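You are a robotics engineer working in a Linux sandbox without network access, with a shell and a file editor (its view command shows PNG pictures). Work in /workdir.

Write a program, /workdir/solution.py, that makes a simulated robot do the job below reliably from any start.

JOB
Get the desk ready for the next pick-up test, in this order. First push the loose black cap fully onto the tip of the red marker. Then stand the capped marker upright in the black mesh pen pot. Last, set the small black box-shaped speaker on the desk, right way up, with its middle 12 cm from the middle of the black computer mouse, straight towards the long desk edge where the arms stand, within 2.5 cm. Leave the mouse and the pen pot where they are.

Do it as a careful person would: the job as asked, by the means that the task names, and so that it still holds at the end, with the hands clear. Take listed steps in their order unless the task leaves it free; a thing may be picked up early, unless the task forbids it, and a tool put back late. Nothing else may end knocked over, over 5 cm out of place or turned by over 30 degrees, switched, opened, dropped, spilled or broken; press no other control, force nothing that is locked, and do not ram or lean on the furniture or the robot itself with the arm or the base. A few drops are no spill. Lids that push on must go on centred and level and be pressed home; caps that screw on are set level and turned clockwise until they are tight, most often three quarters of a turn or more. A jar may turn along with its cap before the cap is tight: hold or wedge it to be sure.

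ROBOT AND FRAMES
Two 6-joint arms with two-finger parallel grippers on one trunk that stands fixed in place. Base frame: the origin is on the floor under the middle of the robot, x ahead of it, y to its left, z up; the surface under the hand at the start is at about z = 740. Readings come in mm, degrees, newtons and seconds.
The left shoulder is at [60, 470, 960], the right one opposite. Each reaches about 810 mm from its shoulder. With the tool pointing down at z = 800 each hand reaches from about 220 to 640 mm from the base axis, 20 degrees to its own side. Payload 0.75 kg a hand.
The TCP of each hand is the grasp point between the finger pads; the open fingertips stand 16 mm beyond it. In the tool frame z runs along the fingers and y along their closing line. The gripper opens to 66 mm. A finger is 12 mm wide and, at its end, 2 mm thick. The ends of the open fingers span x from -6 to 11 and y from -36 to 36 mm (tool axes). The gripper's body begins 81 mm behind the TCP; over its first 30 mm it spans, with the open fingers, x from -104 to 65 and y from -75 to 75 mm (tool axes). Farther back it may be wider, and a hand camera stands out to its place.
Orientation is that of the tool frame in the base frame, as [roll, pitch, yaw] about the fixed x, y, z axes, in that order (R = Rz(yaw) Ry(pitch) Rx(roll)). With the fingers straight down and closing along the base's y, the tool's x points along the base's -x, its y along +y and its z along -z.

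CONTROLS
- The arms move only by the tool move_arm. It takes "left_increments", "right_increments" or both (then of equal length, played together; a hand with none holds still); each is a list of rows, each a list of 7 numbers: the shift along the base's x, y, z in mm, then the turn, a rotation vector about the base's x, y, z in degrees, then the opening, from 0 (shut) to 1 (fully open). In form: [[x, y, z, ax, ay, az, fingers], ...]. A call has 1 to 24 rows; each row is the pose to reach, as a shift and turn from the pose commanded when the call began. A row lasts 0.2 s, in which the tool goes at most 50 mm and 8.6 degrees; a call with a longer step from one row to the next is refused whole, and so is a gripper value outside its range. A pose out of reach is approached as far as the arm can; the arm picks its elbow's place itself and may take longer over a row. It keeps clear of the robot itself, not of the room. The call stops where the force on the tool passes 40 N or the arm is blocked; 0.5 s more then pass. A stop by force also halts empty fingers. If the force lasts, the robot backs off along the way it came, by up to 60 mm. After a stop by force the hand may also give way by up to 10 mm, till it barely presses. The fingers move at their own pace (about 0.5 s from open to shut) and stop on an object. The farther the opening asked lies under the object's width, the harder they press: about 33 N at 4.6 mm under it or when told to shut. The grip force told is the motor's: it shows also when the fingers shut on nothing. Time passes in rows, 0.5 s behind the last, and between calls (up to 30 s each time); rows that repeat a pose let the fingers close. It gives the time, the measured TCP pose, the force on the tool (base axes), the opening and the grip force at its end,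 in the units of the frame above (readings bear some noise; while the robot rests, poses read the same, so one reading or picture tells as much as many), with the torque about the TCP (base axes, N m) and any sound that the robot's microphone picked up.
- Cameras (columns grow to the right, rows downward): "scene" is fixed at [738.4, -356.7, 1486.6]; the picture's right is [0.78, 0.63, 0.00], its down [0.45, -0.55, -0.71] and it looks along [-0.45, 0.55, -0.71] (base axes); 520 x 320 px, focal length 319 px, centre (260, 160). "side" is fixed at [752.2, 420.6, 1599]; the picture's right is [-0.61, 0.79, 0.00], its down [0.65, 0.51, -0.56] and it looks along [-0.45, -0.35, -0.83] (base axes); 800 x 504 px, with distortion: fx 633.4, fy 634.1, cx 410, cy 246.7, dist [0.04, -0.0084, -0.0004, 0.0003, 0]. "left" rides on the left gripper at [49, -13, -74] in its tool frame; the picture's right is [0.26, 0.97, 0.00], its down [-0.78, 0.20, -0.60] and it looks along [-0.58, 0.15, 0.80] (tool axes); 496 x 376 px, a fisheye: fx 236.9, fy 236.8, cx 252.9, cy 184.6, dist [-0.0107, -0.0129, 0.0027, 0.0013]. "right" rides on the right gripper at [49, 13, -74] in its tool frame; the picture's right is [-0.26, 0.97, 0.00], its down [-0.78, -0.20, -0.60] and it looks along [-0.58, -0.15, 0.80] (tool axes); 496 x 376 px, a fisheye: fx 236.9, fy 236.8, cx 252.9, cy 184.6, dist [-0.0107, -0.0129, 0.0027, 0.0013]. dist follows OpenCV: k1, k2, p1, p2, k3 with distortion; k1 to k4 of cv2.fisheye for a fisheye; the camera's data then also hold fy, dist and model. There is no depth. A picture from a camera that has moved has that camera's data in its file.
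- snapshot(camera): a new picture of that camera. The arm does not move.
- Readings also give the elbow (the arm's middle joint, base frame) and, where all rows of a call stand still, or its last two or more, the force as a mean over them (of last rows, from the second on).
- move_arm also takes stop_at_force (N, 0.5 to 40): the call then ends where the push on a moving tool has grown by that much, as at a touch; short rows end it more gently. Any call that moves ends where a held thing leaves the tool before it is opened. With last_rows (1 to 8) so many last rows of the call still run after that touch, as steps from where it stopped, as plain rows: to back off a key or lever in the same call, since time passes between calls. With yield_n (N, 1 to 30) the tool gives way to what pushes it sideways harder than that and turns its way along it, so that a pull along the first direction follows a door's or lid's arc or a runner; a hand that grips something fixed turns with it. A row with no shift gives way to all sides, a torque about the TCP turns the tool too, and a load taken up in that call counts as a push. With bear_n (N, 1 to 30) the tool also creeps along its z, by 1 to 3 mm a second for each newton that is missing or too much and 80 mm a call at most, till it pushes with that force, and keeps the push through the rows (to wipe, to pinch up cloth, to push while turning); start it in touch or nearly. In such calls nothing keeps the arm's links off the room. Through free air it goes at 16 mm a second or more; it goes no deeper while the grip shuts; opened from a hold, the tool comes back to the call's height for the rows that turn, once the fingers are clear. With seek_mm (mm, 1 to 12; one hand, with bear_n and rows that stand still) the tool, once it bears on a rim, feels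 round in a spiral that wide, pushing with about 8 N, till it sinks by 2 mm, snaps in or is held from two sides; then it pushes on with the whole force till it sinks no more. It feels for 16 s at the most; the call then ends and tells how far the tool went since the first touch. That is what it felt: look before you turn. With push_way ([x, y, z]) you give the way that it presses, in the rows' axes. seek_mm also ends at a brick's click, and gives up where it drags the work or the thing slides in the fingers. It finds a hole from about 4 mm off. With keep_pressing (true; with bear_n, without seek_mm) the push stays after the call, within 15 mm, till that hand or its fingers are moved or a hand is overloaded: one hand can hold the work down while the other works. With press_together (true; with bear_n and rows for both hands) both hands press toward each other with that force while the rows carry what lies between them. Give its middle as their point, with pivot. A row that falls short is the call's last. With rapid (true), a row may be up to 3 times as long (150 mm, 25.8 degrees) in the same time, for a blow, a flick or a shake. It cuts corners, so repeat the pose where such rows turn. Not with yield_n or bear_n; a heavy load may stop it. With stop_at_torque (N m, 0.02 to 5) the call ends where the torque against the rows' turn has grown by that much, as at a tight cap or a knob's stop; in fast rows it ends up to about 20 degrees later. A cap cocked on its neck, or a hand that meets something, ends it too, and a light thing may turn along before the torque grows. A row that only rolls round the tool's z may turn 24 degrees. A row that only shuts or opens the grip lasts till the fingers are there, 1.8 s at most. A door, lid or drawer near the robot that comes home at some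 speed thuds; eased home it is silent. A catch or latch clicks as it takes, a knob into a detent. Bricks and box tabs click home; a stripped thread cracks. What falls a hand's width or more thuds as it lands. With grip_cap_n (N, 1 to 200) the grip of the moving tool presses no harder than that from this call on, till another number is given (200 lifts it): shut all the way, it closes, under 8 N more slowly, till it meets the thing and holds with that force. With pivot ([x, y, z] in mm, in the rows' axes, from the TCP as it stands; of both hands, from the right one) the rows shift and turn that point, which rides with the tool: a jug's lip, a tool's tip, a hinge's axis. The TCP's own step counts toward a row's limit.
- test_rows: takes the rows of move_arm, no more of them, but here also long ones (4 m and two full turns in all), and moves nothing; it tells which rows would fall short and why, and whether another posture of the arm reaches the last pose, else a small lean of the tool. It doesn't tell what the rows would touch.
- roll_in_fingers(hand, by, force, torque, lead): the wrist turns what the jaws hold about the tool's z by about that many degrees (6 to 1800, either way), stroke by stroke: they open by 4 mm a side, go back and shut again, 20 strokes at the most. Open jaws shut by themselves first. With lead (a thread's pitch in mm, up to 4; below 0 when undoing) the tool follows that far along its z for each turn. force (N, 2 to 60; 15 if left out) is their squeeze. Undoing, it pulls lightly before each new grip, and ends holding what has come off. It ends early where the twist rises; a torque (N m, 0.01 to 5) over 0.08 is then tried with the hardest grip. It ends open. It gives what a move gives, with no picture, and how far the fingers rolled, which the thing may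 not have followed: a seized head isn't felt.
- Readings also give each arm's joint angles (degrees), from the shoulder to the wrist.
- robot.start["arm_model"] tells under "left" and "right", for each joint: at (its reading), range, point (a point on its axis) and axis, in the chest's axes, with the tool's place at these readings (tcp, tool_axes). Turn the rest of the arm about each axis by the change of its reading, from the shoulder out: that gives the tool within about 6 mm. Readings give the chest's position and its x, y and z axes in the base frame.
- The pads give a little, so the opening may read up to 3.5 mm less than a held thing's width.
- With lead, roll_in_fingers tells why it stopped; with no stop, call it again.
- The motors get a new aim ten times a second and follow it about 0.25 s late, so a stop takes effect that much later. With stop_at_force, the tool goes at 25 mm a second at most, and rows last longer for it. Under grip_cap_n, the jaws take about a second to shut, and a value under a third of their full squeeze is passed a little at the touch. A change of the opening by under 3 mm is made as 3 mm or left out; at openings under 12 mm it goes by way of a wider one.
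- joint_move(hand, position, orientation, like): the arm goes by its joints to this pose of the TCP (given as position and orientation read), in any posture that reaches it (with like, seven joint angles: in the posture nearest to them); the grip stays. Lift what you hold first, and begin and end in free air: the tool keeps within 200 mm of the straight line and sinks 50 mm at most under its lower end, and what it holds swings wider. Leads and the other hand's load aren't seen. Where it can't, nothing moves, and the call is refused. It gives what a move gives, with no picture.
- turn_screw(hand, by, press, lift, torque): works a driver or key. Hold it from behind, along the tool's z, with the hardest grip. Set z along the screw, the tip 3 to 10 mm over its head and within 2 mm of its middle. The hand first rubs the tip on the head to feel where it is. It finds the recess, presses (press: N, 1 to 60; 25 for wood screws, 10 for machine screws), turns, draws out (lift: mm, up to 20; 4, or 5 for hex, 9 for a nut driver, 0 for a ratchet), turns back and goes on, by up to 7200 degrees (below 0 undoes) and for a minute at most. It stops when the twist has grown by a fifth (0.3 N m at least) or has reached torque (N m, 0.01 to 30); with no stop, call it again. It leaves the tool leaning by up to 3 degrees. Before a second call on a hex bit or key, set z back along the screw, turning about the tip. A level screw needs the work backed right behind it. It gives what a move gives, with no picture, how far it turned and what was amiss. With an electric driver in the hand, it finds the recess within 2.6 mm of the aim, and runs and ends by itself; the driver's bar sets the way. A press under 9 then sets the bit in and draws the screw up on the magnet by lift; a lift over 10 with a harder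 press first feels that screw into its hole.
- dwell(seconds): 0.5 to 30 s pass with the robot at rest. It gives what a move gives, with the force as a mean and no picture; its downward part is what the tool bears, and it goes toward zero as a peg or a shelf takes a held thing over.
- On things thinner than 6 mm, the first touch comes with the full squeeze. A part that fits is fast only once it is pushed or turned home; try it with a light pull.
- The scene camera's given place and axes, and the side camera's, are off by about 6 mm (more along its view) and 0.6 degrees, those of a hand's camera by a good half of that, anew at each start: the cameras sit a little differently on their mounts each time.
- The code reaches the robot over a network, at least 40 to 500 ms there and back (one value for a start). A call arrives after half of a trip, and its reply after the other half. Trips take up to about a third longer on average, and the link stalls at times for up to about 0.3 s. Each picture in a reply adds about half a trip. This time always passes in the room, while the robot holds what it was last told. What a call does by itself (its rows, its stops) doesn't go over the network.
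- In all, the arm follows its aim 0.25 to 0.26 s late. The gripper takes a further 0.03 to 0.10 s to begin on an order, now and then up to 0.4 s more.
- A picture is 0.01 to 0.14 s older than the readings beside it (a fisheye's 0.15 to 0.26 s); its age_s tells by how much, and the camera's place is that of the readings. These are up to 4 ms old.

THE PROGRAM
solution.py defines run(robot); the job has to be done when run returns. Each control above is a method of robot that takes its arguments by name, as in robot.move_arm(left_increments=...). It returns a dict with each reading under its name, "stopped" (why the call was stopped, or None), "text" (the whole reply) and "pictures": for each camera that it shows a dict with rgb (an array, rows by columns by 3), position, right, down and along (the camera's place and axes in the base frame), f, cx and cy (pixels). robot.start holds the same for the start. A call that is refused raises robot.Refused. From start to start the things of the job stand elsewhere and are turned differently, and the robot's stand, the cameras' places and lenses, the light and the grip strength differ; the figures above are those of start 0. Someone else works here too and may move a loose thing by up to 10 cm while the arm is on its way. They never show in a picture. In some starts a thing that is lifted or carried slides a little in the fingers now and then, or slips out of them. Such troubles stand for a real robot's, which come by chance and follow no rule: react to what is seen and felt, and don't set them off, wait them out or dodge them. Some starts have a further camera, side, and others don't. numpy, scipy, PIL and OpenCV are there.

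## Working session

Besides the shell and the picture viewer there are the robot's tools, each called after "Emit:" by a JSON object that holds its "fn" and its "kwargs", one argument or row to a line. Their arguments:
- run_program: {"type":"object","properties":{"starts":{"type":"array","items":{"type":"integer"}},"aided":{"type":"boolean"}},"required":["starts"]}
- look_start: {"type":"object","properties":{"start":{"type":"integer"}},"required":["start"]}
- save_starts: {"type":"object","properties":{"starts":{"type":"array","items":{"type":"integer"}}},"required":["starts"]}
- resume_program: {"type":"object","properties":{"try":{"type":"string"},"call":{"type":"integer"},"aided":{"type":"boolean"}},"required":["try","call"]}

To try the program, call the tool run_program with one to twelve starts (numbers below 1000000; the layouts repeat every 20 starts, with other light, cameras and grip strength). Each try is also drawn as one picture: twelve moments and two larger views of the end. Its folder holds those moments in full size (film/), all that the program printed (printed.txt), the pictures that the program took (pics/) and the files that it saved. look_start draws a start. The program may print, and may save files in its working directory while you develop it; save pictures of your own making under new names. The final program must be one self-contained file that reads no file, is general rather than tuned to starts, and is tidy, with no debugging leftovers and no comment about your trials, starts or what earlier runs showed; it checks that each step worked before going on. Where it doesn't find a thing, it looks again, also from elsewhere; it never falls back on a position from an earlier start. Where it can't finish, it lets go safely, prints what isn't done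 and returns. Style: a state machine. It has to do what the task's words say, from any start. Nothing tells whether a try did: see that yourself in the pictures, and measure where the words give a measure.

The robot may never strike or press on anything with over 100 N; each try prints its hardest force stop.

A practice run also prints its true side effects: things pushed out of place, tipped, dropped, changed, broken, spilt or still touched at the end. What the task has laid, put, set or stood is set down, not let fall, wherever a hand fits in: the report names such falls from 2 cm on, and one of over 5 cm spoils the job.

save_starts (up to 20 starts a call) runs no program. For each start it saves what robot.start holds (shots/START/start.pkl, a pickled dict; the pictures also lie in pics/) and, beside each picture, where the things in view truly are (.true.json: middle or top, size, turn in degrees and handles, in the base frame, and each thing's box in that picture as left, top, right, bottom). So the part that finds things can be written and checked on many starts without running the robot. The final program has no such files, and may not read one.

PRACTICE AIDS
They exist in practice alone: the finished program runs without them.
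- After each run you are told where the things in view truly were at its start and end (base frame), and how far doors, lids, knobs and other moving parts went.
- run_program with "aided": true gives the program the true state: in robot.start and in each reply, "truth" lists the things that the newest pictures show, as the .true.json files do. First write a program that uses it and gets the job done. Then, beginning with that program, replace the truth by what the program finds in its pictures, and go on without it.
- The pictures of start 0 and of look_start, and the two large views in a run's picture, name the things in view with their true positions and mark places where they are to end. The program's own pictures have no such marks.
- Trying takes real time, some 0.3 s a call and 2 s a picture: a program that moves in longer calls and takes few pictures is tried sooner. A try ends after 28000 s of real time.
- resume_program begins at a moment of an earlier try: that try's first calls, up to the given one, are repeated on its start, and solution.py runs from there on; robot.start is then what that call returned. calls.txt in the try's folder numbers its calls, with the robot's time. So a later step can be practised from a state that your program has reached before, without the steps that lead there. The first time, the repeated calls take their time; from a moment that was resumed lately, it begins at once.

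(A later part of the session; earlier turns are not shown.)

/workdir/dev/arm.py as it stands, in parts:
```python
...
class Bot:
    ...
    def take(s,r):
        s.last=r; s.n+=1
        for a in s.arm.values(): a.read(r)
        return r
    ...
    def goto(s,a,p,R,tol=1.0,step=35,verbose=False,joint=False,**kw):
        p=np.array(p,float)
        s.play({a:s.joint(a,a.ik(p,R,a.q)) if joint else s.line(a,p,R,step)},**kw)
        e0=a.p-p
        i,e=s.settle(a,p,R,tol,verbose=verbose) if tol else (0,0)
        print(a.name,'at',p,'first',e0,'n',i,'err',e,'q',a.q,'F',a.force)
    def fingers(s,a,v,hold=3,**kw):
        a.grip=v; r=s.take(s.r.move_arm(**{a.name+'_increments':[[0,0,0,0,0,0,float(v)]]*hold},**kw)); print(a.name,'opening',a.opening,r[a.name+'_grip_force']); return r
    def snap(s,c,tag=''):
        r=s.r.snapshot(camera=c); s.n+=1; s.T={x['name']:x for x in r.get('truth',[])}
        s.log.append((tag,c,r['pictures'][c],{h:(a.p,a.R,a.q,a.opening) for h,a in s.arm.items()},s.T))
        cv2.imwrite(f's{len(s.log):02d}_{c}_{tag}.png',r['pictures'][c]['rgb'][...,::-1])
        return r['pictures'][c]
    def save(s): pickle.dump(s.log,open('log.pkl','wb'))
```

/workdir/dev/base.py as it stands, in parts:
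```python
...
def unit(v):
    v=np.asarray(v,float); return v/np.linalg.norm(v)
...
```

```bash
cd /workdir; sed -n 83,108p runs/006_start3/calls.txt | tr '\n' ';'; cat > dev/e7.py <<'E'
def show(b):
    for n in('red marker','red marker cap'):
        if n in b.T: t=b.T[n]; print('   ',n[-3:],t['centre'],t['yaw'],t['tilt'],end='')
    print('  dist %.1f'%np.linalg.norm(np.array(b.T['red marker']['centre'])-b.T['red marker cap']['centre']))
def extra(r): return {k:v for k,v in r.items() if not k.startswith(('left','right','chest','text','truth','pictures'))}
def run(robot):
    st=pickle.load(open('/workdir/shots/3/start.pkl','rb')); r=robot.dwell(seconds=0.5); robot.start={**st,**r}
    b=Bot(robot); C,M=b.arm['left'],b.arm['right']; C.grip=M.grip=0
    try:
        a=unit([.77,.44,.46]); b.snap('right'); show(b)
        for k in range(3):
            r=b.take(robot.move_arm(left_increments=[[0]*7]*10,bear_n=22,seek_mm=3,push_way=[float(x) for x in -a])); b.snap('right'); b.snap('left'); print(k,C.p,M.p,'F %.1f %.1f'%(C.force@a,M.force@a),C.force,M.force,extra(r)); show(b)
            print([l for l in r['text'].split('\n') if not l.startswith(('left_','right_','chest'))])
            if r['stopped'] or 'snap' in r.get('heard',''): break
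        b.fingers(M,0.6); b.snap('right'); b.snap('left'); show(b)
        b.goto(M,M.p-M.R[:,2]*60,M.R); b.snap('left'); show(b)
    finally:
        b.save()
E
cat dev/base.py dev/geo.py dev/arm.py dev/join.py dev/e7.py > solution.py
```

```text
83 77.6 s dwell;84 77.7 s snapshot;85 77.9 s snapshot;86 78.9 s move_arm;87 79.8 s move_arm;88 79.9 s snapshot;89 80.1 s snapshot;90 81.2 s move_arm;91 82.2 s move_arm;92 82.4 s snapshot;93 82.6 s snapshot;94 83.6 s move_arm;95 84.4 s move_arm;96 84.6 s snapshot;97 84.8 s snapshot;98 85.8 s move_arm;99 85.9 s snapshot;100 86.1 s snapshot;101 87.2 s move_arm;102 88.1 s move_arm;103 88.2 s snapshot;104 88.4 s snapshot;105 89.6 s move_arm;106 89.8 s snapshot;107 90.9 s move_arm;108 91.0 s snapshot;
```

Emit:
{"fn": "resume_program", "kwargs": {
  "try": "006_start3",
  "call": 100,
  "aided": true
}}

```text
start 3: the program ran to its end; ended at 107 s after 14 calls; force stops 0; side effects: red marker/cap is still touched; picture: runs/008_start3/film.png
truly, at the start (base frame, mm): red marker middle [413.0, 0.0, 746.0], turned -90.0 degrees; pen pot middle [324.0, 212.0, 789.0], turned 33.0 degrees; small speaker middle [645.0, 99.0, 750.0], turned -97.0 degrees; desk top [595.0, -350.0, 740.0], turned -90.0 degrees; computer mouse middle [637.0, -137.0, 760.0], turned -89.0 degrees; red marker cap middle [500.0, -20.0, 765.0], turned -90.0 degrees
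truly, at the end (base frame, mm): red marker middle [284.0, -19.0, 934.0], turned -71.0 degrees; pen pot middle [324.0, 212.0, 789.0], turned 33.0 degrees; small speaker middle [645.0, 99.0, 750.0], turned -97.0 degrees; desk top [595.0, -350.0, 740.0], turned -90.0 degrees; computer mouse middle [637.0, -137.0, 760.0], turned -89.0 degrees; red marker cap middle [327.0, -3.0, 952.0], turned -93.0 degrees; main mouse button middle [663.0, -124.0, 763.0], turned to -0.0 degrees (shut 0.0, open 2.0); scroll wheel middle [668.0, -136.0, 761.0], turned to -0.0 degrees (shut 0.0, open 360.0); menu mouse button middle [667.0, -149.0, 762.0], turned to -0.0 degrees (shut 0.0, open 2.0); mouse mat middle [520.0, 320.0, 742.0], turned -87.0 degrees
truly, parts that move: main mouse button turns from 0 (shut) to 2 (open) degrees: -0 at the start, -0 to -0 on the way, -0 at the end; scroll wheel turns from 0 (shut) to 360 (open) degrees: -0 at the start, -0 to -0 on the way, -0 at the end; menu mouse button turns from 0 (shut) to 2 (open) degrees: -0 at the start, -0 to -0 on the way, -0 at the end
    ker [294.0, -14.0, 947.0] -60.0 63    cap [355.0, 25.0, 982.0] -75.0 65  dist 80.4
0 [333.4   8.2 963.6] [286.8 -10.7 954.1] F 18.2 -12.4 [14.3  9.6  6.3] [ -9.7 -10.4  -0.8] {'stopped': None, 't': 98.2, 'the left tool went since the first touch': [-22.7, -23.7, -17.4], 'stops so far': '1, the hardest at 63 N'}
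    ker [285.0, -15.0, 937.0] -69.0 63    cap [327.0, 1.0, 959.0] -97.0 67  dist 50.0
['t: 98.2', "left joints allow a turn about the tool's z of: [140.0, -210.0]", 'the left tool went since the first touch: [-22.7, -23.7, -17.4]', 'stops so far: 1, the hardest at 63 N']
1 [333.5   4.8 955.3] [289.1 -14.7 950.9] F -0.9 -3.0 [-1.5  1.2 -0.7] [-0.5 -5.1 -0.8] {'stopped': 'stopped in row 10 (left hand): it sank and bears again, or is held from two sides; the commanded pose is now the measured one', 't': 102.6, 'the left tool went since the first touch': [0.4, -3.1, -7.9], 'heard': 'snap', 'stops so far': '1, the hardest at 63 N', 'stopped in row 10 (left hand)': 'it sank and bears again, or is held from two sides; the commanded pose is now the measured one'}
    ker [284.0, -20.0, 933.0] -68.0 68    cap [327.0, -3.0, 951.0] -93.0 69  dist 49.6
['t: 102.6', "left joints allow a turn about the tool's z of: [130.0, -210.0]", 'the left tool went since the first touch: [0.4, -3.1, -7.9]', 'heard: snap', 'stops so far: 1, the hardest at 63 N', 'stopped in row 10 (left hand): it sank and bears again, or is held from two sides; the commanded pose is now the measured one']
right opening 40.0 0.1
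    ker [284.0, -19.0, 934.0] -71.0 69    cap [327.0, -3.0, 952.0] -93.0 69  dist 49.3
right at [248.4 -29.8 992.2] first [-1.8  3.  -3.3] n 1 err [ 0.2  0.7  0.7  0.3 -0.   0. ] q [  82.4   10.9  101.4  -51.7   55.  -103.1] F [ 1.  14.8 -3.6]
    ker [284.0, -19.0, 934.0] -71.0 69    cap [327.0, -3.0, 952.0] -93.0 69  dist 49.3
```

```bash
cd /workdir; ls; ls dev runs; cat dev/base.py; cat dev/geo.py
```

```text
crop.py
dev
mont.py
pics
runs
shots
solution.py
start0
tabul.py
v
dev:
a1.py
a2.py
a3.py
a4.py
a5.py
arm.py
base.py
e1.py
e2.py
e3.py
e4.py
e5.py
e6.py
e7.py
geo.py
join.py

runs:
002_start0
003_start0
003_start3
004_start3
005_start3
006_start3
007_start3
008_start3
import numpy as np, cv2, pickle, time, os
from scipy.spatial.transform import Rotation as Rot
np.set_printoptions(precision=1, suppress=True, linewidth=200)
def unit(v):
    v=np.asarray(v,float); return v/np.linalg.norm(v)
def tool_R(z,y):
    z=unit(z); y=np.asarray(y,float); y=unit(y-z*(y@z)); return np.column_stack([np.cross(y,z),y,z])
class Dev:
    def __init__(s,robot):
        s.r=robot; s.last=robot.start; s.log=[]; s.open={h:min(1,robot.start[h+'_opening']/66) for h in('left','right')}
    def pose(s,h):
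        return np.array(s.last[h+'_position'],float),Rot.from_euler('xyz',s.last[h+'_orientation'],degrees=True).as_matrix()
    def rec(s,tag,r):
        s.last={**s.last,**r}; s.log.append((tag,r)); return r
    def rel(s,h,d=(0,0,0),rv=(0,0,0),op=None,step=30,hold=0,**kw):
        d=np.array(d,float); rv=np.array(rv,float)
        if op is not None: s.open[h]=op
        n=int(max(1,np.ceil(np.linalg.norm(d)/step),np.ceil(np.linalg.norm(rv)/8)))
        k=int(np.ceil(n/20)); n=int(np.ceil(n/k))
        for _ in range(k):
            rows=[[*(d/k*i/n),*(rv/k*i/n),s.open[h]] for i in range(1,n+1)]
            rows+=[rows[-1]]*hold
            r=s.rec('move',s.r.move_arm(**{h+'_increments':[[float(x) for x in w] for w in rows]},**kw))
            if r['stopped']: print('STOP',r['stopped']); break
        return r
    def goto(s,h,p,R,it=2,op=None,verbose=False,**kw):
        for i in range(it):
            p0,R0=s.pose(h)
            r=s.rel(h,p-p0,Rot.from_matrix(R@R0.T).as_rotvec(degrees=True),op,**kw)
            p0,R0=s.pose(h)
            if verbose or i==it-1: print(h,'goto',np.array(p),'err',p0-p,Rot.from_matrix(R0@R.T).as_rotvec(degrees=True),'F',r[h+'_wrist_force'],'q',r[h+'_joint angles'],'t',r['t'])
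        return r
    def snap(s,c,tag=''):
        return s.rec('snap '+c+' '+tag,s.r.snapshot(camera=c))
    def truth(s):
        t=s.last.get('truth'); 
        if isinstance(t,dict): t=t.get('things',t)
        return {x['name']:x for x in t}
    def save(s):
        pickle.dump(s.log,open('log.pkl','wb'))
import numpy as np, cv2
from scipy.spatial.transform import Rotation as Rot
class Cam:
    def __init__(s,p):
        s.rgb=p.get('rgb'); s.pos=np.array(p['position'],float)
        R=np.column_stack([p['right'],p['down'],p['along']]).astype(float)
        u,_,vt=np.linalg.svd(R); s.R=u@vt
        s.f=np.array([p['f'],p.get('fy',p['f'])],float); s.c=np.array([p['cx'],p['cy']],float)
        s.model=p.get('model'); s.dist=np.array(p.get('dist',[0]*5),float)
    def pix(s,v):
        v=np.asarray(v,float)
        if s.model=='fisheye':
            r=np.hypot(v[...,0],v[...,1])+1e-12; t=np.arctan2(r,v[...,2]); k=s.dist; t2=t*t
            d=t*(1+t2*(k[0]+t2*(k[1]+t2*(k[2]+t2*k[3]))))
            return v[...,:2]*(d/r)[...,None]*s.f+s.c
        x=v[...,0]/v[...,2]; y=v[...,1]/v[...,2]; k1,k2,p1,p2,k3=s.dist; r=x*x+y*y; g=1+r*(k1+r*(k2+r*k3))
        return np.stack([x*g+2*p1*x*y+p2*(r+2*x*x),y*g+p1*(r+2*y*y)+2*p2*x*y],-1)*s.f+s.c
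    def project(s,P): return s.pix((np.asarray(P,float)-s.pos)@s.R)
    def ray_c(s,uv):
        m=(np.asarray(uv,float)-s.c)/s.f
        if s.model=='fisheye':
            d=np.linalg.norm(m,axis=-1)+1e-12; t=d.copy(); k=s.dist
            for _ in range(8):
                t2=t*t; t=d/(1+t2*(k[0]+t2*(k[1]+t2*(k[2]+t2*k[3]))))
            return np.concatenate([m*(np.sin(t)/d)[...,None],np.cos(t)[...,None]],-1)
        x=m.copy()
        for _ in range(6):
            v=np.concatenate([x,np.ones(x.shape[:-1]+(1,))],-1); x=x+m-(s.pix(v)-s.c)/s.f
        v=np.concatenate([x,np.ones(x.shape[:-1]+(1,))],-1); return v/np.linalg.norm(v,axis=-1,keepdims=True)
    def ray(s,uv): return s.ray_c(uv)@s.R.T
    def hit(s,uv,z):
        r=s.ray(uv); return s.pos+r*((z-s.pos[2])/r[...,2])[...,None]
class Kin:
    def __init__(s,m,chest=(0,0,960)):
        idx=[0,1,3,4,5,6]; s.at=np.array(m['at'])[idx]; s.pt=np.array(m['point'])[idx]+chest; s.ax=np.array(m['axis'])[idx]
        s.ax/=np.linalg.norm(s.ax,axis=1)[:,None]
        s.p=np.array(m['tcp'])+chest; s.R=Rot.from_matrix(np.array(m['tool_axes']).T).as_matrix()
    def fk(s,q,jac=False):
        R=np.eye(3); t=np.zeros(3); A=[];P=[]
        for i in range(6):
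            A.append(R@s.ax[i]); P.append(R@s.pt[i]+t)
            Ri=Rot.from_rotvec(s.ax[i]*np.radians(q[i]-s.at[i])).as_matrix()
            t=R@(s.pt[i]-Ri@s.pt[i])+t; R=R@Ri
        p=R@s.p+t
        if jac: return p,R@s.R,np.array([np.r_[np.cross(a,p-x),a] for a,x in zip(A,P)]).T
        return p,R@s.R
    def ik(s,p,R,q):
        q=np.array(q,float)
        for _ in range(30):
            p0,R0,J=s.fk(q,True); e=np.r_[p-p0,Rot.from_matrix(R@R0.T).as_rotvec()]
            dq=np.degrees(np.linalg.solve(J,e)); q+=dq*min(1,15/max(abs(dq).max(),1e-9))
            if abs(dq).max()<1e-4: break
        return q
```

```bash
cd /workdir; cat dev/arm.py; cat dev/join.py
```

```text
def rx(a): return Rot.from_euler('x',a,degrees=True).as_matrix()
def ry(a):
    c,s=np.cos(np.radians(a)),np.sin(np.radians(a)); return np.array([[c,0,s],[0,1,0],[-s,0,c]])
def rz(a):
    c,s=np.cos(np.radians(a)),np.sin(np.radians(a)); return np.array([[c,-s,0],[s,c,0],[0,0,1]])
def rotv(v): return Rot.from_rotvec(v,degrees=True).as_matrix()
def logv(R): return Rot.from_matrix(R).as_rotvec(degrees=True)
BAND=np.array([0.15,1.0,0.42,0.15,0.18,0.1])
class Arm:
    def __init__(s,name,start):
        s.name=name; m=start['arm_model'][name]; pt=np.array(m['point'])
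        s.S=pt[1]+[0,0,start['chest position'][2]]
        s.L1=np.linalg.norm(pt[3]-pt[1]); s.L2=np.linalg.norm(pt[5]-pt[3]); s.L3=np.linalg.norm(np.array(m['tcp'])-pt[5])
        s.sign=np.array([-1,1,1,-1,1,-1]) if m['axis'][0][2]<0 else np.ones(6)
        s.off=11.3
        s.read(start); s.cmd=(s.p.copy(),s.R.copy()); s.qc=s.q.copy(); s.state=np.zeros(6); s.band=BAND.copy(); s.grip=1.0
    def read(s,r):
        n=s.name; s.p=np.array(r[n+'_position'],float); s.R=Rot.from_euler('xyz',r[n+'_orientation'],degrees=True).as_matrix()
        s.q=s.ik(s.p,s.R,np.array(r[n+'_joint angles'])[[0,1,3,4,5,6]]*s.sign)
        s.force=np.array(r[n+'_wrist_force']); s.opening=r[n+'_opening']
    def fk(s,q):
        A=rz(q[0]); F=A@ry(q[1]+q[2]); R=F@rz(q[3])@ry(q[4])@rz(q[5])
        return s.S+s.L1*(A@ry(q[1]+s.off))[:,2]+s.L2*F[:,2]+s.L3*R[:,2],R
    def ik(s,p,R,near=None):
        w=p-s.L3*R[:,2]-s.S; d=np.linalg.norm(w)
        e=np.arccos(np.clip((d*d-s.L1**2-s.L2**2)/(2*s.L1*s.L2),-1,1))
        u=np.arctan2(np.hypot(w[0],w[1]),w[2])-np.arctan2(s.L2*np.sin(e),s.L1+s.L2*np.cos(e))
        q1,q2,q3=np.degrees(np.arctan2(w[1],w[0])),np.degrees(u)-s.off,np.degrees(e)+s.off
        M=(rz(q1)@ry(q2+q3)).T@R
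        a,b,c=np.degrees([np.arctan2(M[1,2],M[0,2]),np.arccos(np.clip(M[2,2],-1,1)),np.arctan2(M[2,1],-M[2,0])])
        q=np.array([q1,q2,q3,a,b,c])
        if near is not None:
            o=q.copy(); o[3]=a%360-180; o[4]=-b; o[5]=c%360-180
            if abs(o-near)[3:].sum()<abs(q-near)[3:].sum(): q=o
        return q
    def jac(s,q):
        p,R=s.fk(q); J=np.zeros((6,6))
        for j in range(6):
            p1,R1=s.fk(q+0.01*np.eye(6)[j]); J[:,j]=np.r_[p1-p,logv(R1@R.T)]/0.01
        return J
class Bot:
    def __init__(s,robot):
        s.r=robot; s.arm={h:Arm(h,robot.start) for h in('left','right')}; s.last=robot.start; s.log=[]; s.n=0
    def take(s,r):
        s.last=r; s.n+=1
        for a in s.arm.values(): a.read(r)
        return r
    def play(s,paths,hold=0,**kw):
        """paths: arm -> list of wanted joint vectors, one per row"""
        n=max(len(v) for v in paths.values()); cmds={}; st={}
        for a,Q in paths.items():
            prev=a.q; state=a.state.copy(); off=a.qc-a.q-a.state; C=[]
            for q in list(Q)+[Q[-1]]*(n-len(Q)+hold):
                d=q-prev; prev=q; state=np.where(abs(d)>0.02,np.sign(d)*a.band,state); C.append(q+off+state)
            cmds[a]=C; st[a]=(a.q.copy(),a.qc-a.q,state,Q[-1]-(Q[-2] if len(Q)>1 else a.q))
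        n+=hold
        for i in range(0,n,24):
            args={}
            for a,C in cmds.items():
                rows=[]
                for q in C[i:i+24]:
                    p,R=a.fk(q); rows.append([float(x) for x in(*(p-a.cmd[0]),*logv(R@a.cmd[1].T),a.grip)])
                args[a.name+'_increments']=rows; a.cmd=(p,R); a.qc=q
            r=s.take(s.r.move_arm(**args,**kw))
            if r['stopped']:
                print('STOP',r['stopped'])
                for a in cmds: a.qc=a.q.copy(); a.cmd=(a.p.copy(),a.R.copy()); a.state[:]=0
                return r
        for a,(q0,E0,state,d) in st.items():
            moved=abs(a.q-q0)>0.12
            a.state=np.where(moved,state,np.clip(a.state+a.qc-a.q-E0,-a.band,a.band))
        return r
    def line(s,a,p,R,step=35,turn=6.5):
        v=logv(R@a.R.T); n=int(max(1,np.ceil(np.linalg.norm(p-a.p)/step),np.ceil(np.linalg.norm(v)/turn)))
        Q=[];q=a.q
        for i in range(1,n+1):
            q=a.ik(a.p+(p-a.p)*i/n,rotv(v*i/n)@a.R,q); Q.append(q)
        return Q
    def joint(s,a,q,step=30,turn=6):
        n=1
        while True:
            Q=[a.q+(q-a.q)*i/n for i in range(n+1)]; P=[a.fk(x) for x in Q]
            if all(np.linalg.norm(u[0]-v[0])<step and np.linalg.norm(logv(u[1]@v[1].T))<turn for u,v in zip(P,P[1:])): return Q[1:]
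            n+=1+n//4
    def settle(s,a,p,R,tol=0.8,tries=6,lever=(0,0,0),verbose=False):
        lever=np.array(lever,float)
        for i in range(tries+1):
            e=np.r_[p+R@lever-a.p-a.R@lever,logv(R@a.R.T)]
            if verbose: print('   settle',e,a.state)
            if (np.linalg.norm(e[:3])<tol and np.linalg.norm(e[3:])<1.0) or i==tries: break
            J=a.jac(a.q); J[:3]+=np.cross(np.radians(J[3:].T),a.R@lever).T
            W=np.array([1,1,1,.8,.8,.8]); best=None
            for free in([0,3,4,5],[0,2,3,4,5],[0,1,2,3,4,5]):
                dq=np.zeros(6); dq[free]=np.linalg.lstsq((J*W[:,None])[:,free],e*W,rcond=None)[0]
                res=e-J@dq
                if np.linalg.norm(res[:3])<0.6*tol and np.linalg.norm(res[3:])<0.7: break
            n=int(np.ceil(max(np.linalg.norm(e[:3])/20,np.linalg.norm(e[3:])/5)))
            s.play({a:[a.q+dq*k/n for k in range(1,n+1)]})
        return i,e
    def goto(s,a,p,R,tol=1.0,step=35,verbose=False,joint=False,**kw):
        p=np.array(p,float)
        s.play({a:s.joint(a,a.ik(p,R,a.q)) if joint else s.line(a,p,R,step)},**kw)
        e0=a.p-p
        i,e=s.settle(a,p,R,tol,verbose=verbose) if tol else (0,0)
        print(a.name,'at',p,'first',e0,'n',i,'err',e,'q',a.q,'F',a.force)
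    def fingers(s,a,v,hold=3,**kw):
        a.grip=v; r=s.take(s.r.move_arm(**{a.name+'_increments':[[0,0,0,0,0,0,float(v)]]*hold},**kw)); print(a.name,'opening',a.opening,r[a.name+'_grip_force']); return r
    def snap(s,c,tag=''):
        r=s.r.snapshot(camera=c); s.n+=1; s.T={x['name']:x for x in r.get('truth',[])}
        s.log.append((tag,c,r['pictures'][c],{h:(a.p,a.R,a.q,a.opening) for h,a in s.arm.items()},s.T))
        cv2.imwrite(f's{len(s.log):02d}_{c}_{tag}.png',r['pictures'][c]['rgb'][...,::-1])
        return r['pictures'][c]
    def save(s): pickle.dump(s.log,open('log.pkl','wb'))
RES=0.4
def frame(a,y): y=unit(y-a*(a@y)); return np.column_stack([a,y,np.cross(a,y)])
def strip(cam,p0,d,s0,s1,half=24):
    n=unit(np.cross(d,p0-cam.pos)); S,T=np.meshgrid(np.arange(s0,s1,RES),np.arange(-half,half+1e-6,RES))
    uv=cam.project(p0+S[...,None]*d+T[...,None]*n).astype(np.float32)
    h,w=cam.rgb.shape[:2]
    ok=(uv[...,0]>0)&(uv[...,0]<w-1)&(uv[...,1]>0)&(uv[...,1]<h-1)
    return cv2.remap(cam.rgb,uv[...,0],uv[...,1],cv2.INTER_LINEAR).astype(np.float32),ok,S[0],T[:,0],n
def redness(im): return (im[...,0]-np.maximum(im[...,1],im[...,2]))/(im[...,0]+im[...,1]+25)
def see_marker(cam,tip,d):
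    im,ok,s,t,n=strip(cam,tip,-d,-22,62); red=(redness(im)>0.33)&ok
    red=cv2.morphologyEx(red.astype(np.uint8),cv2.MORPH_CLOSE,np.ones((9,3),np.uint8))
    k,lab,st,_=cv2.connectedComponentsWithStats(red)
    if k<2 or st[1:,4].max()<150: return None
    m=lab==1+np.argmax(st[1:,4]); w=m.sum(0)*RES; cols=np.nonzero(w)[0]; c=(m*t[:,None]).sum(0)/np.maximum(m.sum(0),1)
    s0=s[cols[0]]; use=(w>0)&(s>s0+3)&(s<s0+42)&ok[np.clip(((c-t[0])/RES).astype(int)+np.array([[-18],[18]]),0,len(t)-1),np.arange(len(s))].all(0)
    if use.sum()<15: return None
    f=np.polyfit(s[use],c[use],1)
    for _ in range(3):
        wgt=1/(0.3+abs(c-np.polyval(f,s))); f=np.polyfit(s[use],c[use],1,w=wgt[use])
    return dict(n=n,s0=s0,lo=s[use][0],hi=s[use][-1],f=f,im=im,s=s,t=t,w=w)
def see_cap(cam,mouth,c,slopes=np.arange(-0.2,0.201,0.01)):
    im,ok,s,t,n=strip(cam,mouth,-c,-22,40); g=np.log(cv2.GaussianBlur(im.max(2),(0,0),0.8)+12)
    G=np.zeros_like(g); G[2:-2]=g[4:]-g[:-4]; G=np.clip(G,-0.9,0.9)*cv2.erode(ok.astype(np.uint8),np.ones((7,3),np.uint8))
    dark=np.clip((np.log(75)-g)/0.3,0,1)*ok
    best=None
    for sl in slopes:
        M=np.float32([[1,0,0],[sl,1,sl*s[0]/RES]]); Gs=cv2.warpAffine(G,M,G.shape[::-1],flags=cv2.INTER_LINEAR|cv2.WARP_INVERSE_MAP)
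        Ds=cv2.warpAffine(dark,M,G.shape[::-1],flags=cv2.INTER_LINEAR|cv2.WARP_INVERSE_MAP)
        for W in range(28,38):
            E=(Gs[W:]-Gs[:-W])*Ds[W//2:W//2-W]; sc=E.sum(1); i=np.argmax(sc)
            if best is None or sc[i]>best[0]: best=(sc[i],sl,t[i]+W*RES/2,W*RES,E[i],Ds[i+W//2-6:i+W//2+7].mean(0))
    sc,sl,t0,W,E,D=best
    if sc<15: return None
    on=np.nonzero(E>0.5)[0]; k=np.argmax(np.cumsum(0.5-D[:on[len(on)//2]+1]))
    return dict(n=n,s0=s[k],lo=s[on[0]],hi=s[on[-1]],f=np.array([sl,t0]),im=im,s=s,t=t,w=W,sc=sc)
def draw(ms,name):
    out=[]
    for m in ms:
        im=np.zeros((363,640,3),np.uint8)
        if m:
            a=cv2.resize(m['im'].astype(np.uint8)[...,::-1],None,fx=3,fy=3); im[:,:a.shape[1]]=a[:,:640]
            px=lambda s:(int((s-m['s'][0])/RES*3+1),int((np.polyval(m['f'],s)-m['t'][0])/RES*3+1))
            cv2.line(im,px(m['lo']),px(m['hi']),(0,255,0)); cv2.circle(im,px(m['s0']),3,(255,255,0))
        out.append(im)
    cv2.imwrite(name,np.vstack([np.hstack(out[:2]),np.hstack(out[2:])]))
def refit(m,p,d,bulge,cam):
    v=unit(p-cam.pos); k=abs(v@d); s0=m['s0']+bulge*k/np.sqrt(1-k*k)
    return p-d*s0+m['n']*np.polyval(m['f'],s0),unit(d-m['n']*m['f'][0])
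class Join:
    def __init__(s,b,M,C,tip,m,mouth,c): s.b,s.M,s.C,s.tip,s.m,s.mouth,s.c=b,M,C,tip,m,mouth,c; s.dp=np.zeros(3); s.dr=np.zeros(3); s.k=0
    def look(s,own):
        M,C=s.M,s.C; cm,cc=Cam(s.b.snap(M.name)),Cam(s.b.snap(C.name))
        tip,m=M.p+M.R@s.tip,M.R@s.m; mouth,c=C.p+C.R@s.mouth,C.R@s.c
        a=see_marker(cm,tip,m); b_=see_cap(cc,mouth,c,np.arange(-0.04,0.041,0.01))
        if own:
            tip,m=refit(a,tip,m,0,cm); s.tip,s.m=M.R.T@(tip-M.p),M.R.T@m
            mouth,c=refit(b_,mouth,c,6.5,cc); s.mouth,s.c=C.R.T@(mouth-C.p),C.R.T@c
            print('own',s.tip,s.m*100,s.mouth,s.c*100,b_['w'])
        D=rotv(s.dr); tip2,m2=tip-s.dp,D.T@m; mouth2,c2=mouth+s.dp,D@c
        u=see_marker(cc,tip2,m2); v=see_cap(cm,mouth2,c2)
        s.k+=1; draw([a,b_,u,v],f'j{s.k:02d}.png')
        A=[np.eye(6)*0.1]; y=[np.zeros(6)]
        for o,sg,d,cam,bul in((u,-1,m2,cc,0),(v,1,c2,cm,6.5)):
            if not o: print('unseen'); continue
            print('   seen',sg,'s0 %.1f lo %.1f hi %.1f'%(o['s0'],o['lo'],o['hi']),'angle %.1f t %.1f'%(np.degrees(o['f'][0]),o['f'][1]),o['w'] if sg>0 else '')
            for x in(o['lo'],o['hi']):
                A.append([sg*np.r_[o['n'],np.radians(np.cross(-d*x,o['n']))]/0.4]); y.append([np.polyval(o['f'],x)/0.4])
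            if own:
                p=tip2 if sg<0 else mouth2; q,_=refit(o,p,d,bul,cam); w=unit(np.cross(o['n'],p-cam.pos))
                A.append([sg*np.r_[w,0,0,0]/3]); y.append([w@(q-p)/3])
        x=np.linalg.lstsq(np.vstack(A),np.concatenate(y),rcond=None)[0]; s.dp+=x[:3]; s.dr+=x[3:]
        mouth2,c2=mouth+s.dp,rotv(s.dr)@c; e=mouth2-tip; gap=e@m
        print('dp',s.dp,'dr',s.dr,'gap %.1f'%gap,'lateral',e-gap*m,'angle',np.degrees(np.cross(-c2,m)))
        return gap
    def goal(s,gap):
        M,C=s.M,s.C; tip,m=M.p+M.R@s.tip,M.R@s.m; c=rotv(s.dr)@C.R@s.c
        R=rotv(np.degrees(np.cross(-c,m)))@C.R
        return tip+gap*m-s.dp-R@s.mouth,R
```

```bash
cd /workdir; cat dev/e3.py; echo ------; cat dev/e4.py; echo -----; cat dev/e5.py; echo -----; cat dev/e6.py; echo -----; cat dev/e7.py; echo ----; cat dev/a5.py; cat tabul.py; cat mont.py; ls runs/008_start3
```

```text
def show(b):
    for n in('red marker','red marker cap'):
        if n in b.T: t=b.T[n]; print('   ',n,t['centre'],t['yaw'],t['tilt'],t['foot_top_z'])
def run(robot):
    b=Bot(robot); L,Rt=b.arm['left'],b.arm['right']
    try:
        T={x['name']:x for x in robot.start['truth']}
        m=np.array(T['red marker']['centre'])
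        Rm=tool_R([np.sin(np.radians(20)),0,-np.cos(np.radians(20))],[0,-1,0])
        b.goto(L,[330,300,1000],tool_R([0,0,-1],[0,1,0]),verbose=True)
        Rt.grip=0.6
        b.goto(Rt,m+[0,0,120],Rm,joint=True,verbose=True); b.snap('right')
        b.goto(Rt,m+[0,0,45],Rm,verbose=True); b.snap('right'); show(b)
        m=np.array(b.T['red marker']['centre'])
        g=m+[8,0,0]-Rm[:,2]*11
        b.goto(Rt,g+[0,0,20],Rm); b.snap('right')
        for dz in (8,4,0,-4,-8):
            b.goto(Rt,g+[0,0,dz],Rm,tol=0)
        b.snap('right'); b.snap('side')
        b.fingers(Rt,0); b.snap('right','shut'); show(b)
        b.goto(Rt,g+[-30,-80,120],Rm); b.snap('right','lift'); show(b)
        b.goto(Rt,[330,-220,900],Rm); b.snap('right','lift'); show(b)
        b.snap('scene'); c=np.array(b.T['red marker cap']['centre'])
        u=unit([c[0]-60,c[1]-470,0]); th=np.radians(35)
        Rc=tool_R(u*np.sin(th)+[0,0,-np.cos(th)],np.cross([0,0,1],u))
        g=c+[0,0,12]-Rc[:,2]*8
        L.grip=0.7
        b.goto(L,g+[0,0,110],Rc); b.snap('left')
        b.goto(L,g-Rc[:,2]*50,Rc); b.snap('left'); show(b)
        c=np.array(b.T['red marker cap']['centre']); g=c+[0,0,12]-Rc[:,2]*8
        b.goto(L,g-Rc[:,2]*30,Rc); b.snap('left')
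        b.goto(L,g,Rc); b.snap('left'); b.snap('side')
        b.fingers(L,0); b.snap('left','shut'); show(b)
        b.goto(L,g+[-50,80,120],Rc); b.snap('left','lift'); b.snap('side'); show(b)
    finally:
        b.save()
------
def show(b):
    for n in('red marker','red marker cap'):
        if n in b.T: t=b.T[n]; print('   ',n,t['centre'],t['yaw'],t['tilt'],t['foot_top_z'])
def frame(a,y): y=unit(y-a*(a@y)); return np.column_stack([a,y,np.cross(a,y)])
def strip(cam,p0,d,s0,s1,half=20,res=0.4):
    n=unit(np.cross(d,p0-cam.pos)); S,T=np.meshgrid(np.arange(s0,s1,res),np.arange(-half,half+1e-6,res))
    uv=cam.project(p0+S[...,None]*d+T[...,None]*n).astype(np.float32)
    return cv2.remap(cam.rgb,uv[...,0],uv[...,1],cv2.INTER_LINEAR),S[0],T[:,0],n
def run(robot):
    st=pickle.load(open('/workdir/shots/3/start.pkl','rb')); r=robot.dwell(seconds=0.5); robot.start={**st,**r}
    b=Bot(robot); C,M=b.arm['left'],b.arm['right']; C.grip=M.grip=0
    try:
        m=np.array([np.cos(np.radians(20)),0,np.sin(np.radians(20))]); c=np.array([np.sin(np.radians(35)),0,np.cos(np.radians(35))])
        tipM=np.array([0,0,11])+55*m; mouthC=np.array([0,0,8])+37*c
        P=np.array([340,20,980.]); a=unit([.73,.51,.46]); ey=np.array([0,1.,0])
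        RM=frame(a,np.cross([.69,.29,-.66],a))@frame(m,ey).T
        RC=frame(-a,rotv(a*105)@RM[:,1])@frame(c,ey).T
        b.goto(C,P+a*70-RC@mouthC,RC,joint=True)
        b.goto(M,P-RM@tipM,RM,joint=True)
        b.goto(C,P+a*14-RC@mouthC,RC)
        b.snap('left'); b.snap('right'); b.snap('side');b.snap('scene'); show(b)
        print('nominal',P-63*a,P+39*a)
    finally:
        b.save()
-----
def show(b):
    for n in('red marker','red marker cap'):
        if n in b.T: t=b.T[n]; print('   ',n,t['centre'],t['yaw'],t['tilt'],end='')
    print('  dist %.1f'%np.linalg.norm(np.array(b.T['red marker']['centre'])-b.T['red marker cap']['centre']))
def run(robot):
    st=pickle.load(open('/workdir/shots/3/start.pkl','rb')); r=robot.dwell(seconds=0.5); robot.start={**st,**r}
    b=Bot(robot); C,M=b.arm['left'],b.arm['right']; C.grip=M.grip=0
    try:
        m=np.array([np.cos(np.radians(20)),0,np.sin(np.radians(20))]); c=np.array([np.sin(np.radians(35)),0,np.cos(np.radians(35))])
        J=Join(b,M,C,np.array([0,0,11])+55*m,m,np.array([0,0,8])+37*c,c)
        J.look(True); show(b)
        for gap in (8,4,3,-6,-14):
            p,R=J.goal(gap); b.goto(C,p,R); J.look(gap>0); show(b)
        a=M.R@J.m
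        for k in range(9):
            p=C.p-a*5; r=b.play({C:b.line(C,p,C.R,5)}); b.snap('right'); print(k,'moved',(p+a*5-C.p)@a,'M',M.p,'F',C.force,M.force,C.opening,M.opening,[l for l in r['text'].split('\n') if 'sound' in l or 'hear' in l or 'click' in l]); show(b)
            if r['stopped']: break
        b.snap('left')
    finally:
        b.save()
-----
def show(b):
    for n in('red marker','red marker cap'):
        if n in b.T: t=b.T[n]; print('   ',n[-3:],t['centre'],t['yaw'],t['tilt'],end='')
    print('  dist %.1f'%np.linalg.norm(np.array(b.T['red marker']['centre'])-b.T['red marker cap']['centre']))
def extra(r): return {k:v for k,v in r.items() if not k.startswith(('left','right','chest','text','truth','pictures'))}
def run(robot):
    st=pickle.load(open('/workdir/shots/3/start.pkl','rb')); r=robot.dwell(seconds=0.5); robot.start={**st,**r}
    b=Bot(robot); C,M=b.arm['left'],b.arm['right']; C.grip=M.grip=0
    try:
        a=unit([.77,.44,.46])
        for k in range(14):
            sg=1 if k<7 else -2
            r=b.take(robot.move_arm(left_increments=[[*(-a*4*sg),0,0,0,0]]*3,right_increments=[[*(a*2*sg),0,0,0,0]]*3)); b.snap('right'); print(k,C.p,M.p,'F %.1f %.1f'%(C.force@a,M.force@a),C.force,M.force,extra(r)); show(b)
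            if r['stopped']: break
        b.snap('left')
    finally:
        b.save()
-----
def show(b):
    for n in('red marker','red marker cap'):
        if n in b.T: t=b.T[n]; print('   ',n[-3:],t['centre'],t['yaw'],t['tilt'],end='')
    print('  dist %.1f'%np.linalg.norm(np.array(b.T['red marker']['centre'])-b.T['red marker cap']['centre']))
def extra(r): return {k:v for k,v in r.items() if not k.startswith(('left','right','chest','text','truth','pictures'))}
def run(robot):
    st=pickle.load(open('/workdir/shots/3/start.pkl','rb')); r=robot.dwell(seconds=0.5); robot.start={**st,**r}
    b=Bot(robot); C,M=b.arm['left'],b.arm['right']; C.grip=M.grip=0
    try:
        a=unit([.77,.44,.46]); b.snap('right'); show(b)
        for k in range(3):
            r=b.take(robot.move_arm(left_increments=[[0]*7]*10,bear_n=22,seek_mm=3,push_way=[float(x) for x in -a])); b.snap('right'); b.snap('left'); print(k,C.p,M.p,'F %.1f %.1f'%(C.force@a,M.force@a),C.force,M.force,extra(r)); show(b)
            print([l for l in r['text'].split('\n') if not l.startswith(('left_','right_','chest'))])
            if r['stopped'] or 'snap' in r.get('heard',''): break
        b.fingers(M,0.6); b.snap('right'); b.snap('left'); show(b)
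        b.goto(M,M.p-M.R[:,2]*60,M.R); b.snap('left'); show(b)
    finally:
        b.save()
----
exec(open('dev/base.py').read()); exec(open('dev/arm.py').read())
st=pickle.load(open('shots/3/start.pkl','rb')); C=Arm('left',st); M=Arm('right',st)
def frame(a,y): y=unit(y-a*(a@y)); return np.column_stack([a,y,np.cross(a,y)])
m=np.array([np.cos(np.radians(20)),0,np.sin(np.radians(20))]); c=np.array([np.sin(np.radians(35)),0,np.cos(np.radians(35))])
tipM=np.array([0,0,11])+58*m; mouthC=np.array([0,0,8])+37*c
rng=np.random.default_rng(0); out=[]
for i in range(150000):
    P=rng.uniform([300,-150,860],[520,150,1050]); a=unit(rng.normal(size=3)); 
    RM=frame(a,rng.normal(size=3))@frame(m,np.array([0,1.,0])).T
    if RM[2,2]>-0.6: continue
    ang=rng.choice([-1,1])*rng.uniform(60,120)
    RC=frame(-a,rotv(a*ang)@RM[:,1])@frame(c,np.array([0,1.,0])).T
    qm=M.ik(P-RM@tipM,RM); qc=C.ik(P+a*20-RC@mouthC,RC)
    cost=0
    for q in(qm,qc): cost+=((q[2]-95)/30)**2+((q[4]-70)/30)**4+(q[3]/110)**4+(q[5]/130)**4
    out.append((cost,P,a,ang,qm,qc,RM[:,2],RC[:,2]))
out.sort(key=lambda x:x[0])
for o in out[:14]: print(round(o[0],2),o[1],o[2].round(2)*10,round(o[3]),o[4],o[5],o[6]*10,o[7]*10)
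import json,glob,pickle,os,numpy as np
for s in range(20):
    th={}
    seen={}
    for c in ['scene','side','left','right']:
        f=f'shots/{s}/pics/000_{c}.true.json'
        if not os.path.exists(f): continue
        for t in json.load(open(f))['things']:
            th[t['name']]=t; seen.setdefault(t['name'],[]).append(c[:2])
    st=pickle.load(open(f'shots/{s}/start.pkl','rb'))
    print('---',s, list(st['pictures']), st['left_position'], st['right_position'], st['chest position'], st['chest axes'][0], st['pictures']['scene']['position'], st['pictures']['scene']['f'])
    for n,t in th.items():
        if 'button' in n or 'wheel' in n: continue
        print('   ',n,t.get('centre',t.get('top')),t.get('size'),t.get('yaw'),t.get('tilt'),seen[n])
import cv2,numpy as np,sys
def mont(files,out,cols,scale=1):
    ims=[cv2.imread(f) for f in files]
    h=max(i.shape[0] for i in ims); w=max(i.shape[1] for i in ims)
    rows=(len(ims)+cols-1)//cols
    M=np.zeros((rows*h,cols*w,3),np.uint8)
    for k,i in enumerate(ims):
        i=i.copy(); cv2.putText(i,files[k].replace('/pics','')[-24:],(3,12),0,0.4,(0,255,0),1)
        M[k//cols*h:k//cols*h+i.shape[0],k%cols*w:k%cols*w+i.shape[1]]=i
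    if scale!=1: M=cv2.resize(M,None,fx=scale,fy=scale,interpolation=cv2.INTER_CUBIC if scale>1 else cv2.INTER_AREA)
    cv2.imwrite(out,M)
if __name__=='__main__':
    mont(sys.argv[4:],sys.argv[1],int(sys.argv[2]),float(sys.argv[3]))
calls.txt
film
film.png
log.pkl
pics
printed.txt
s01_right_.png
s02_right_.png
s03_left_.png
s04_right_.png
s05_left_.png
s06_right_.png
s07_left_.png
s08_left_.png
solution.py
```

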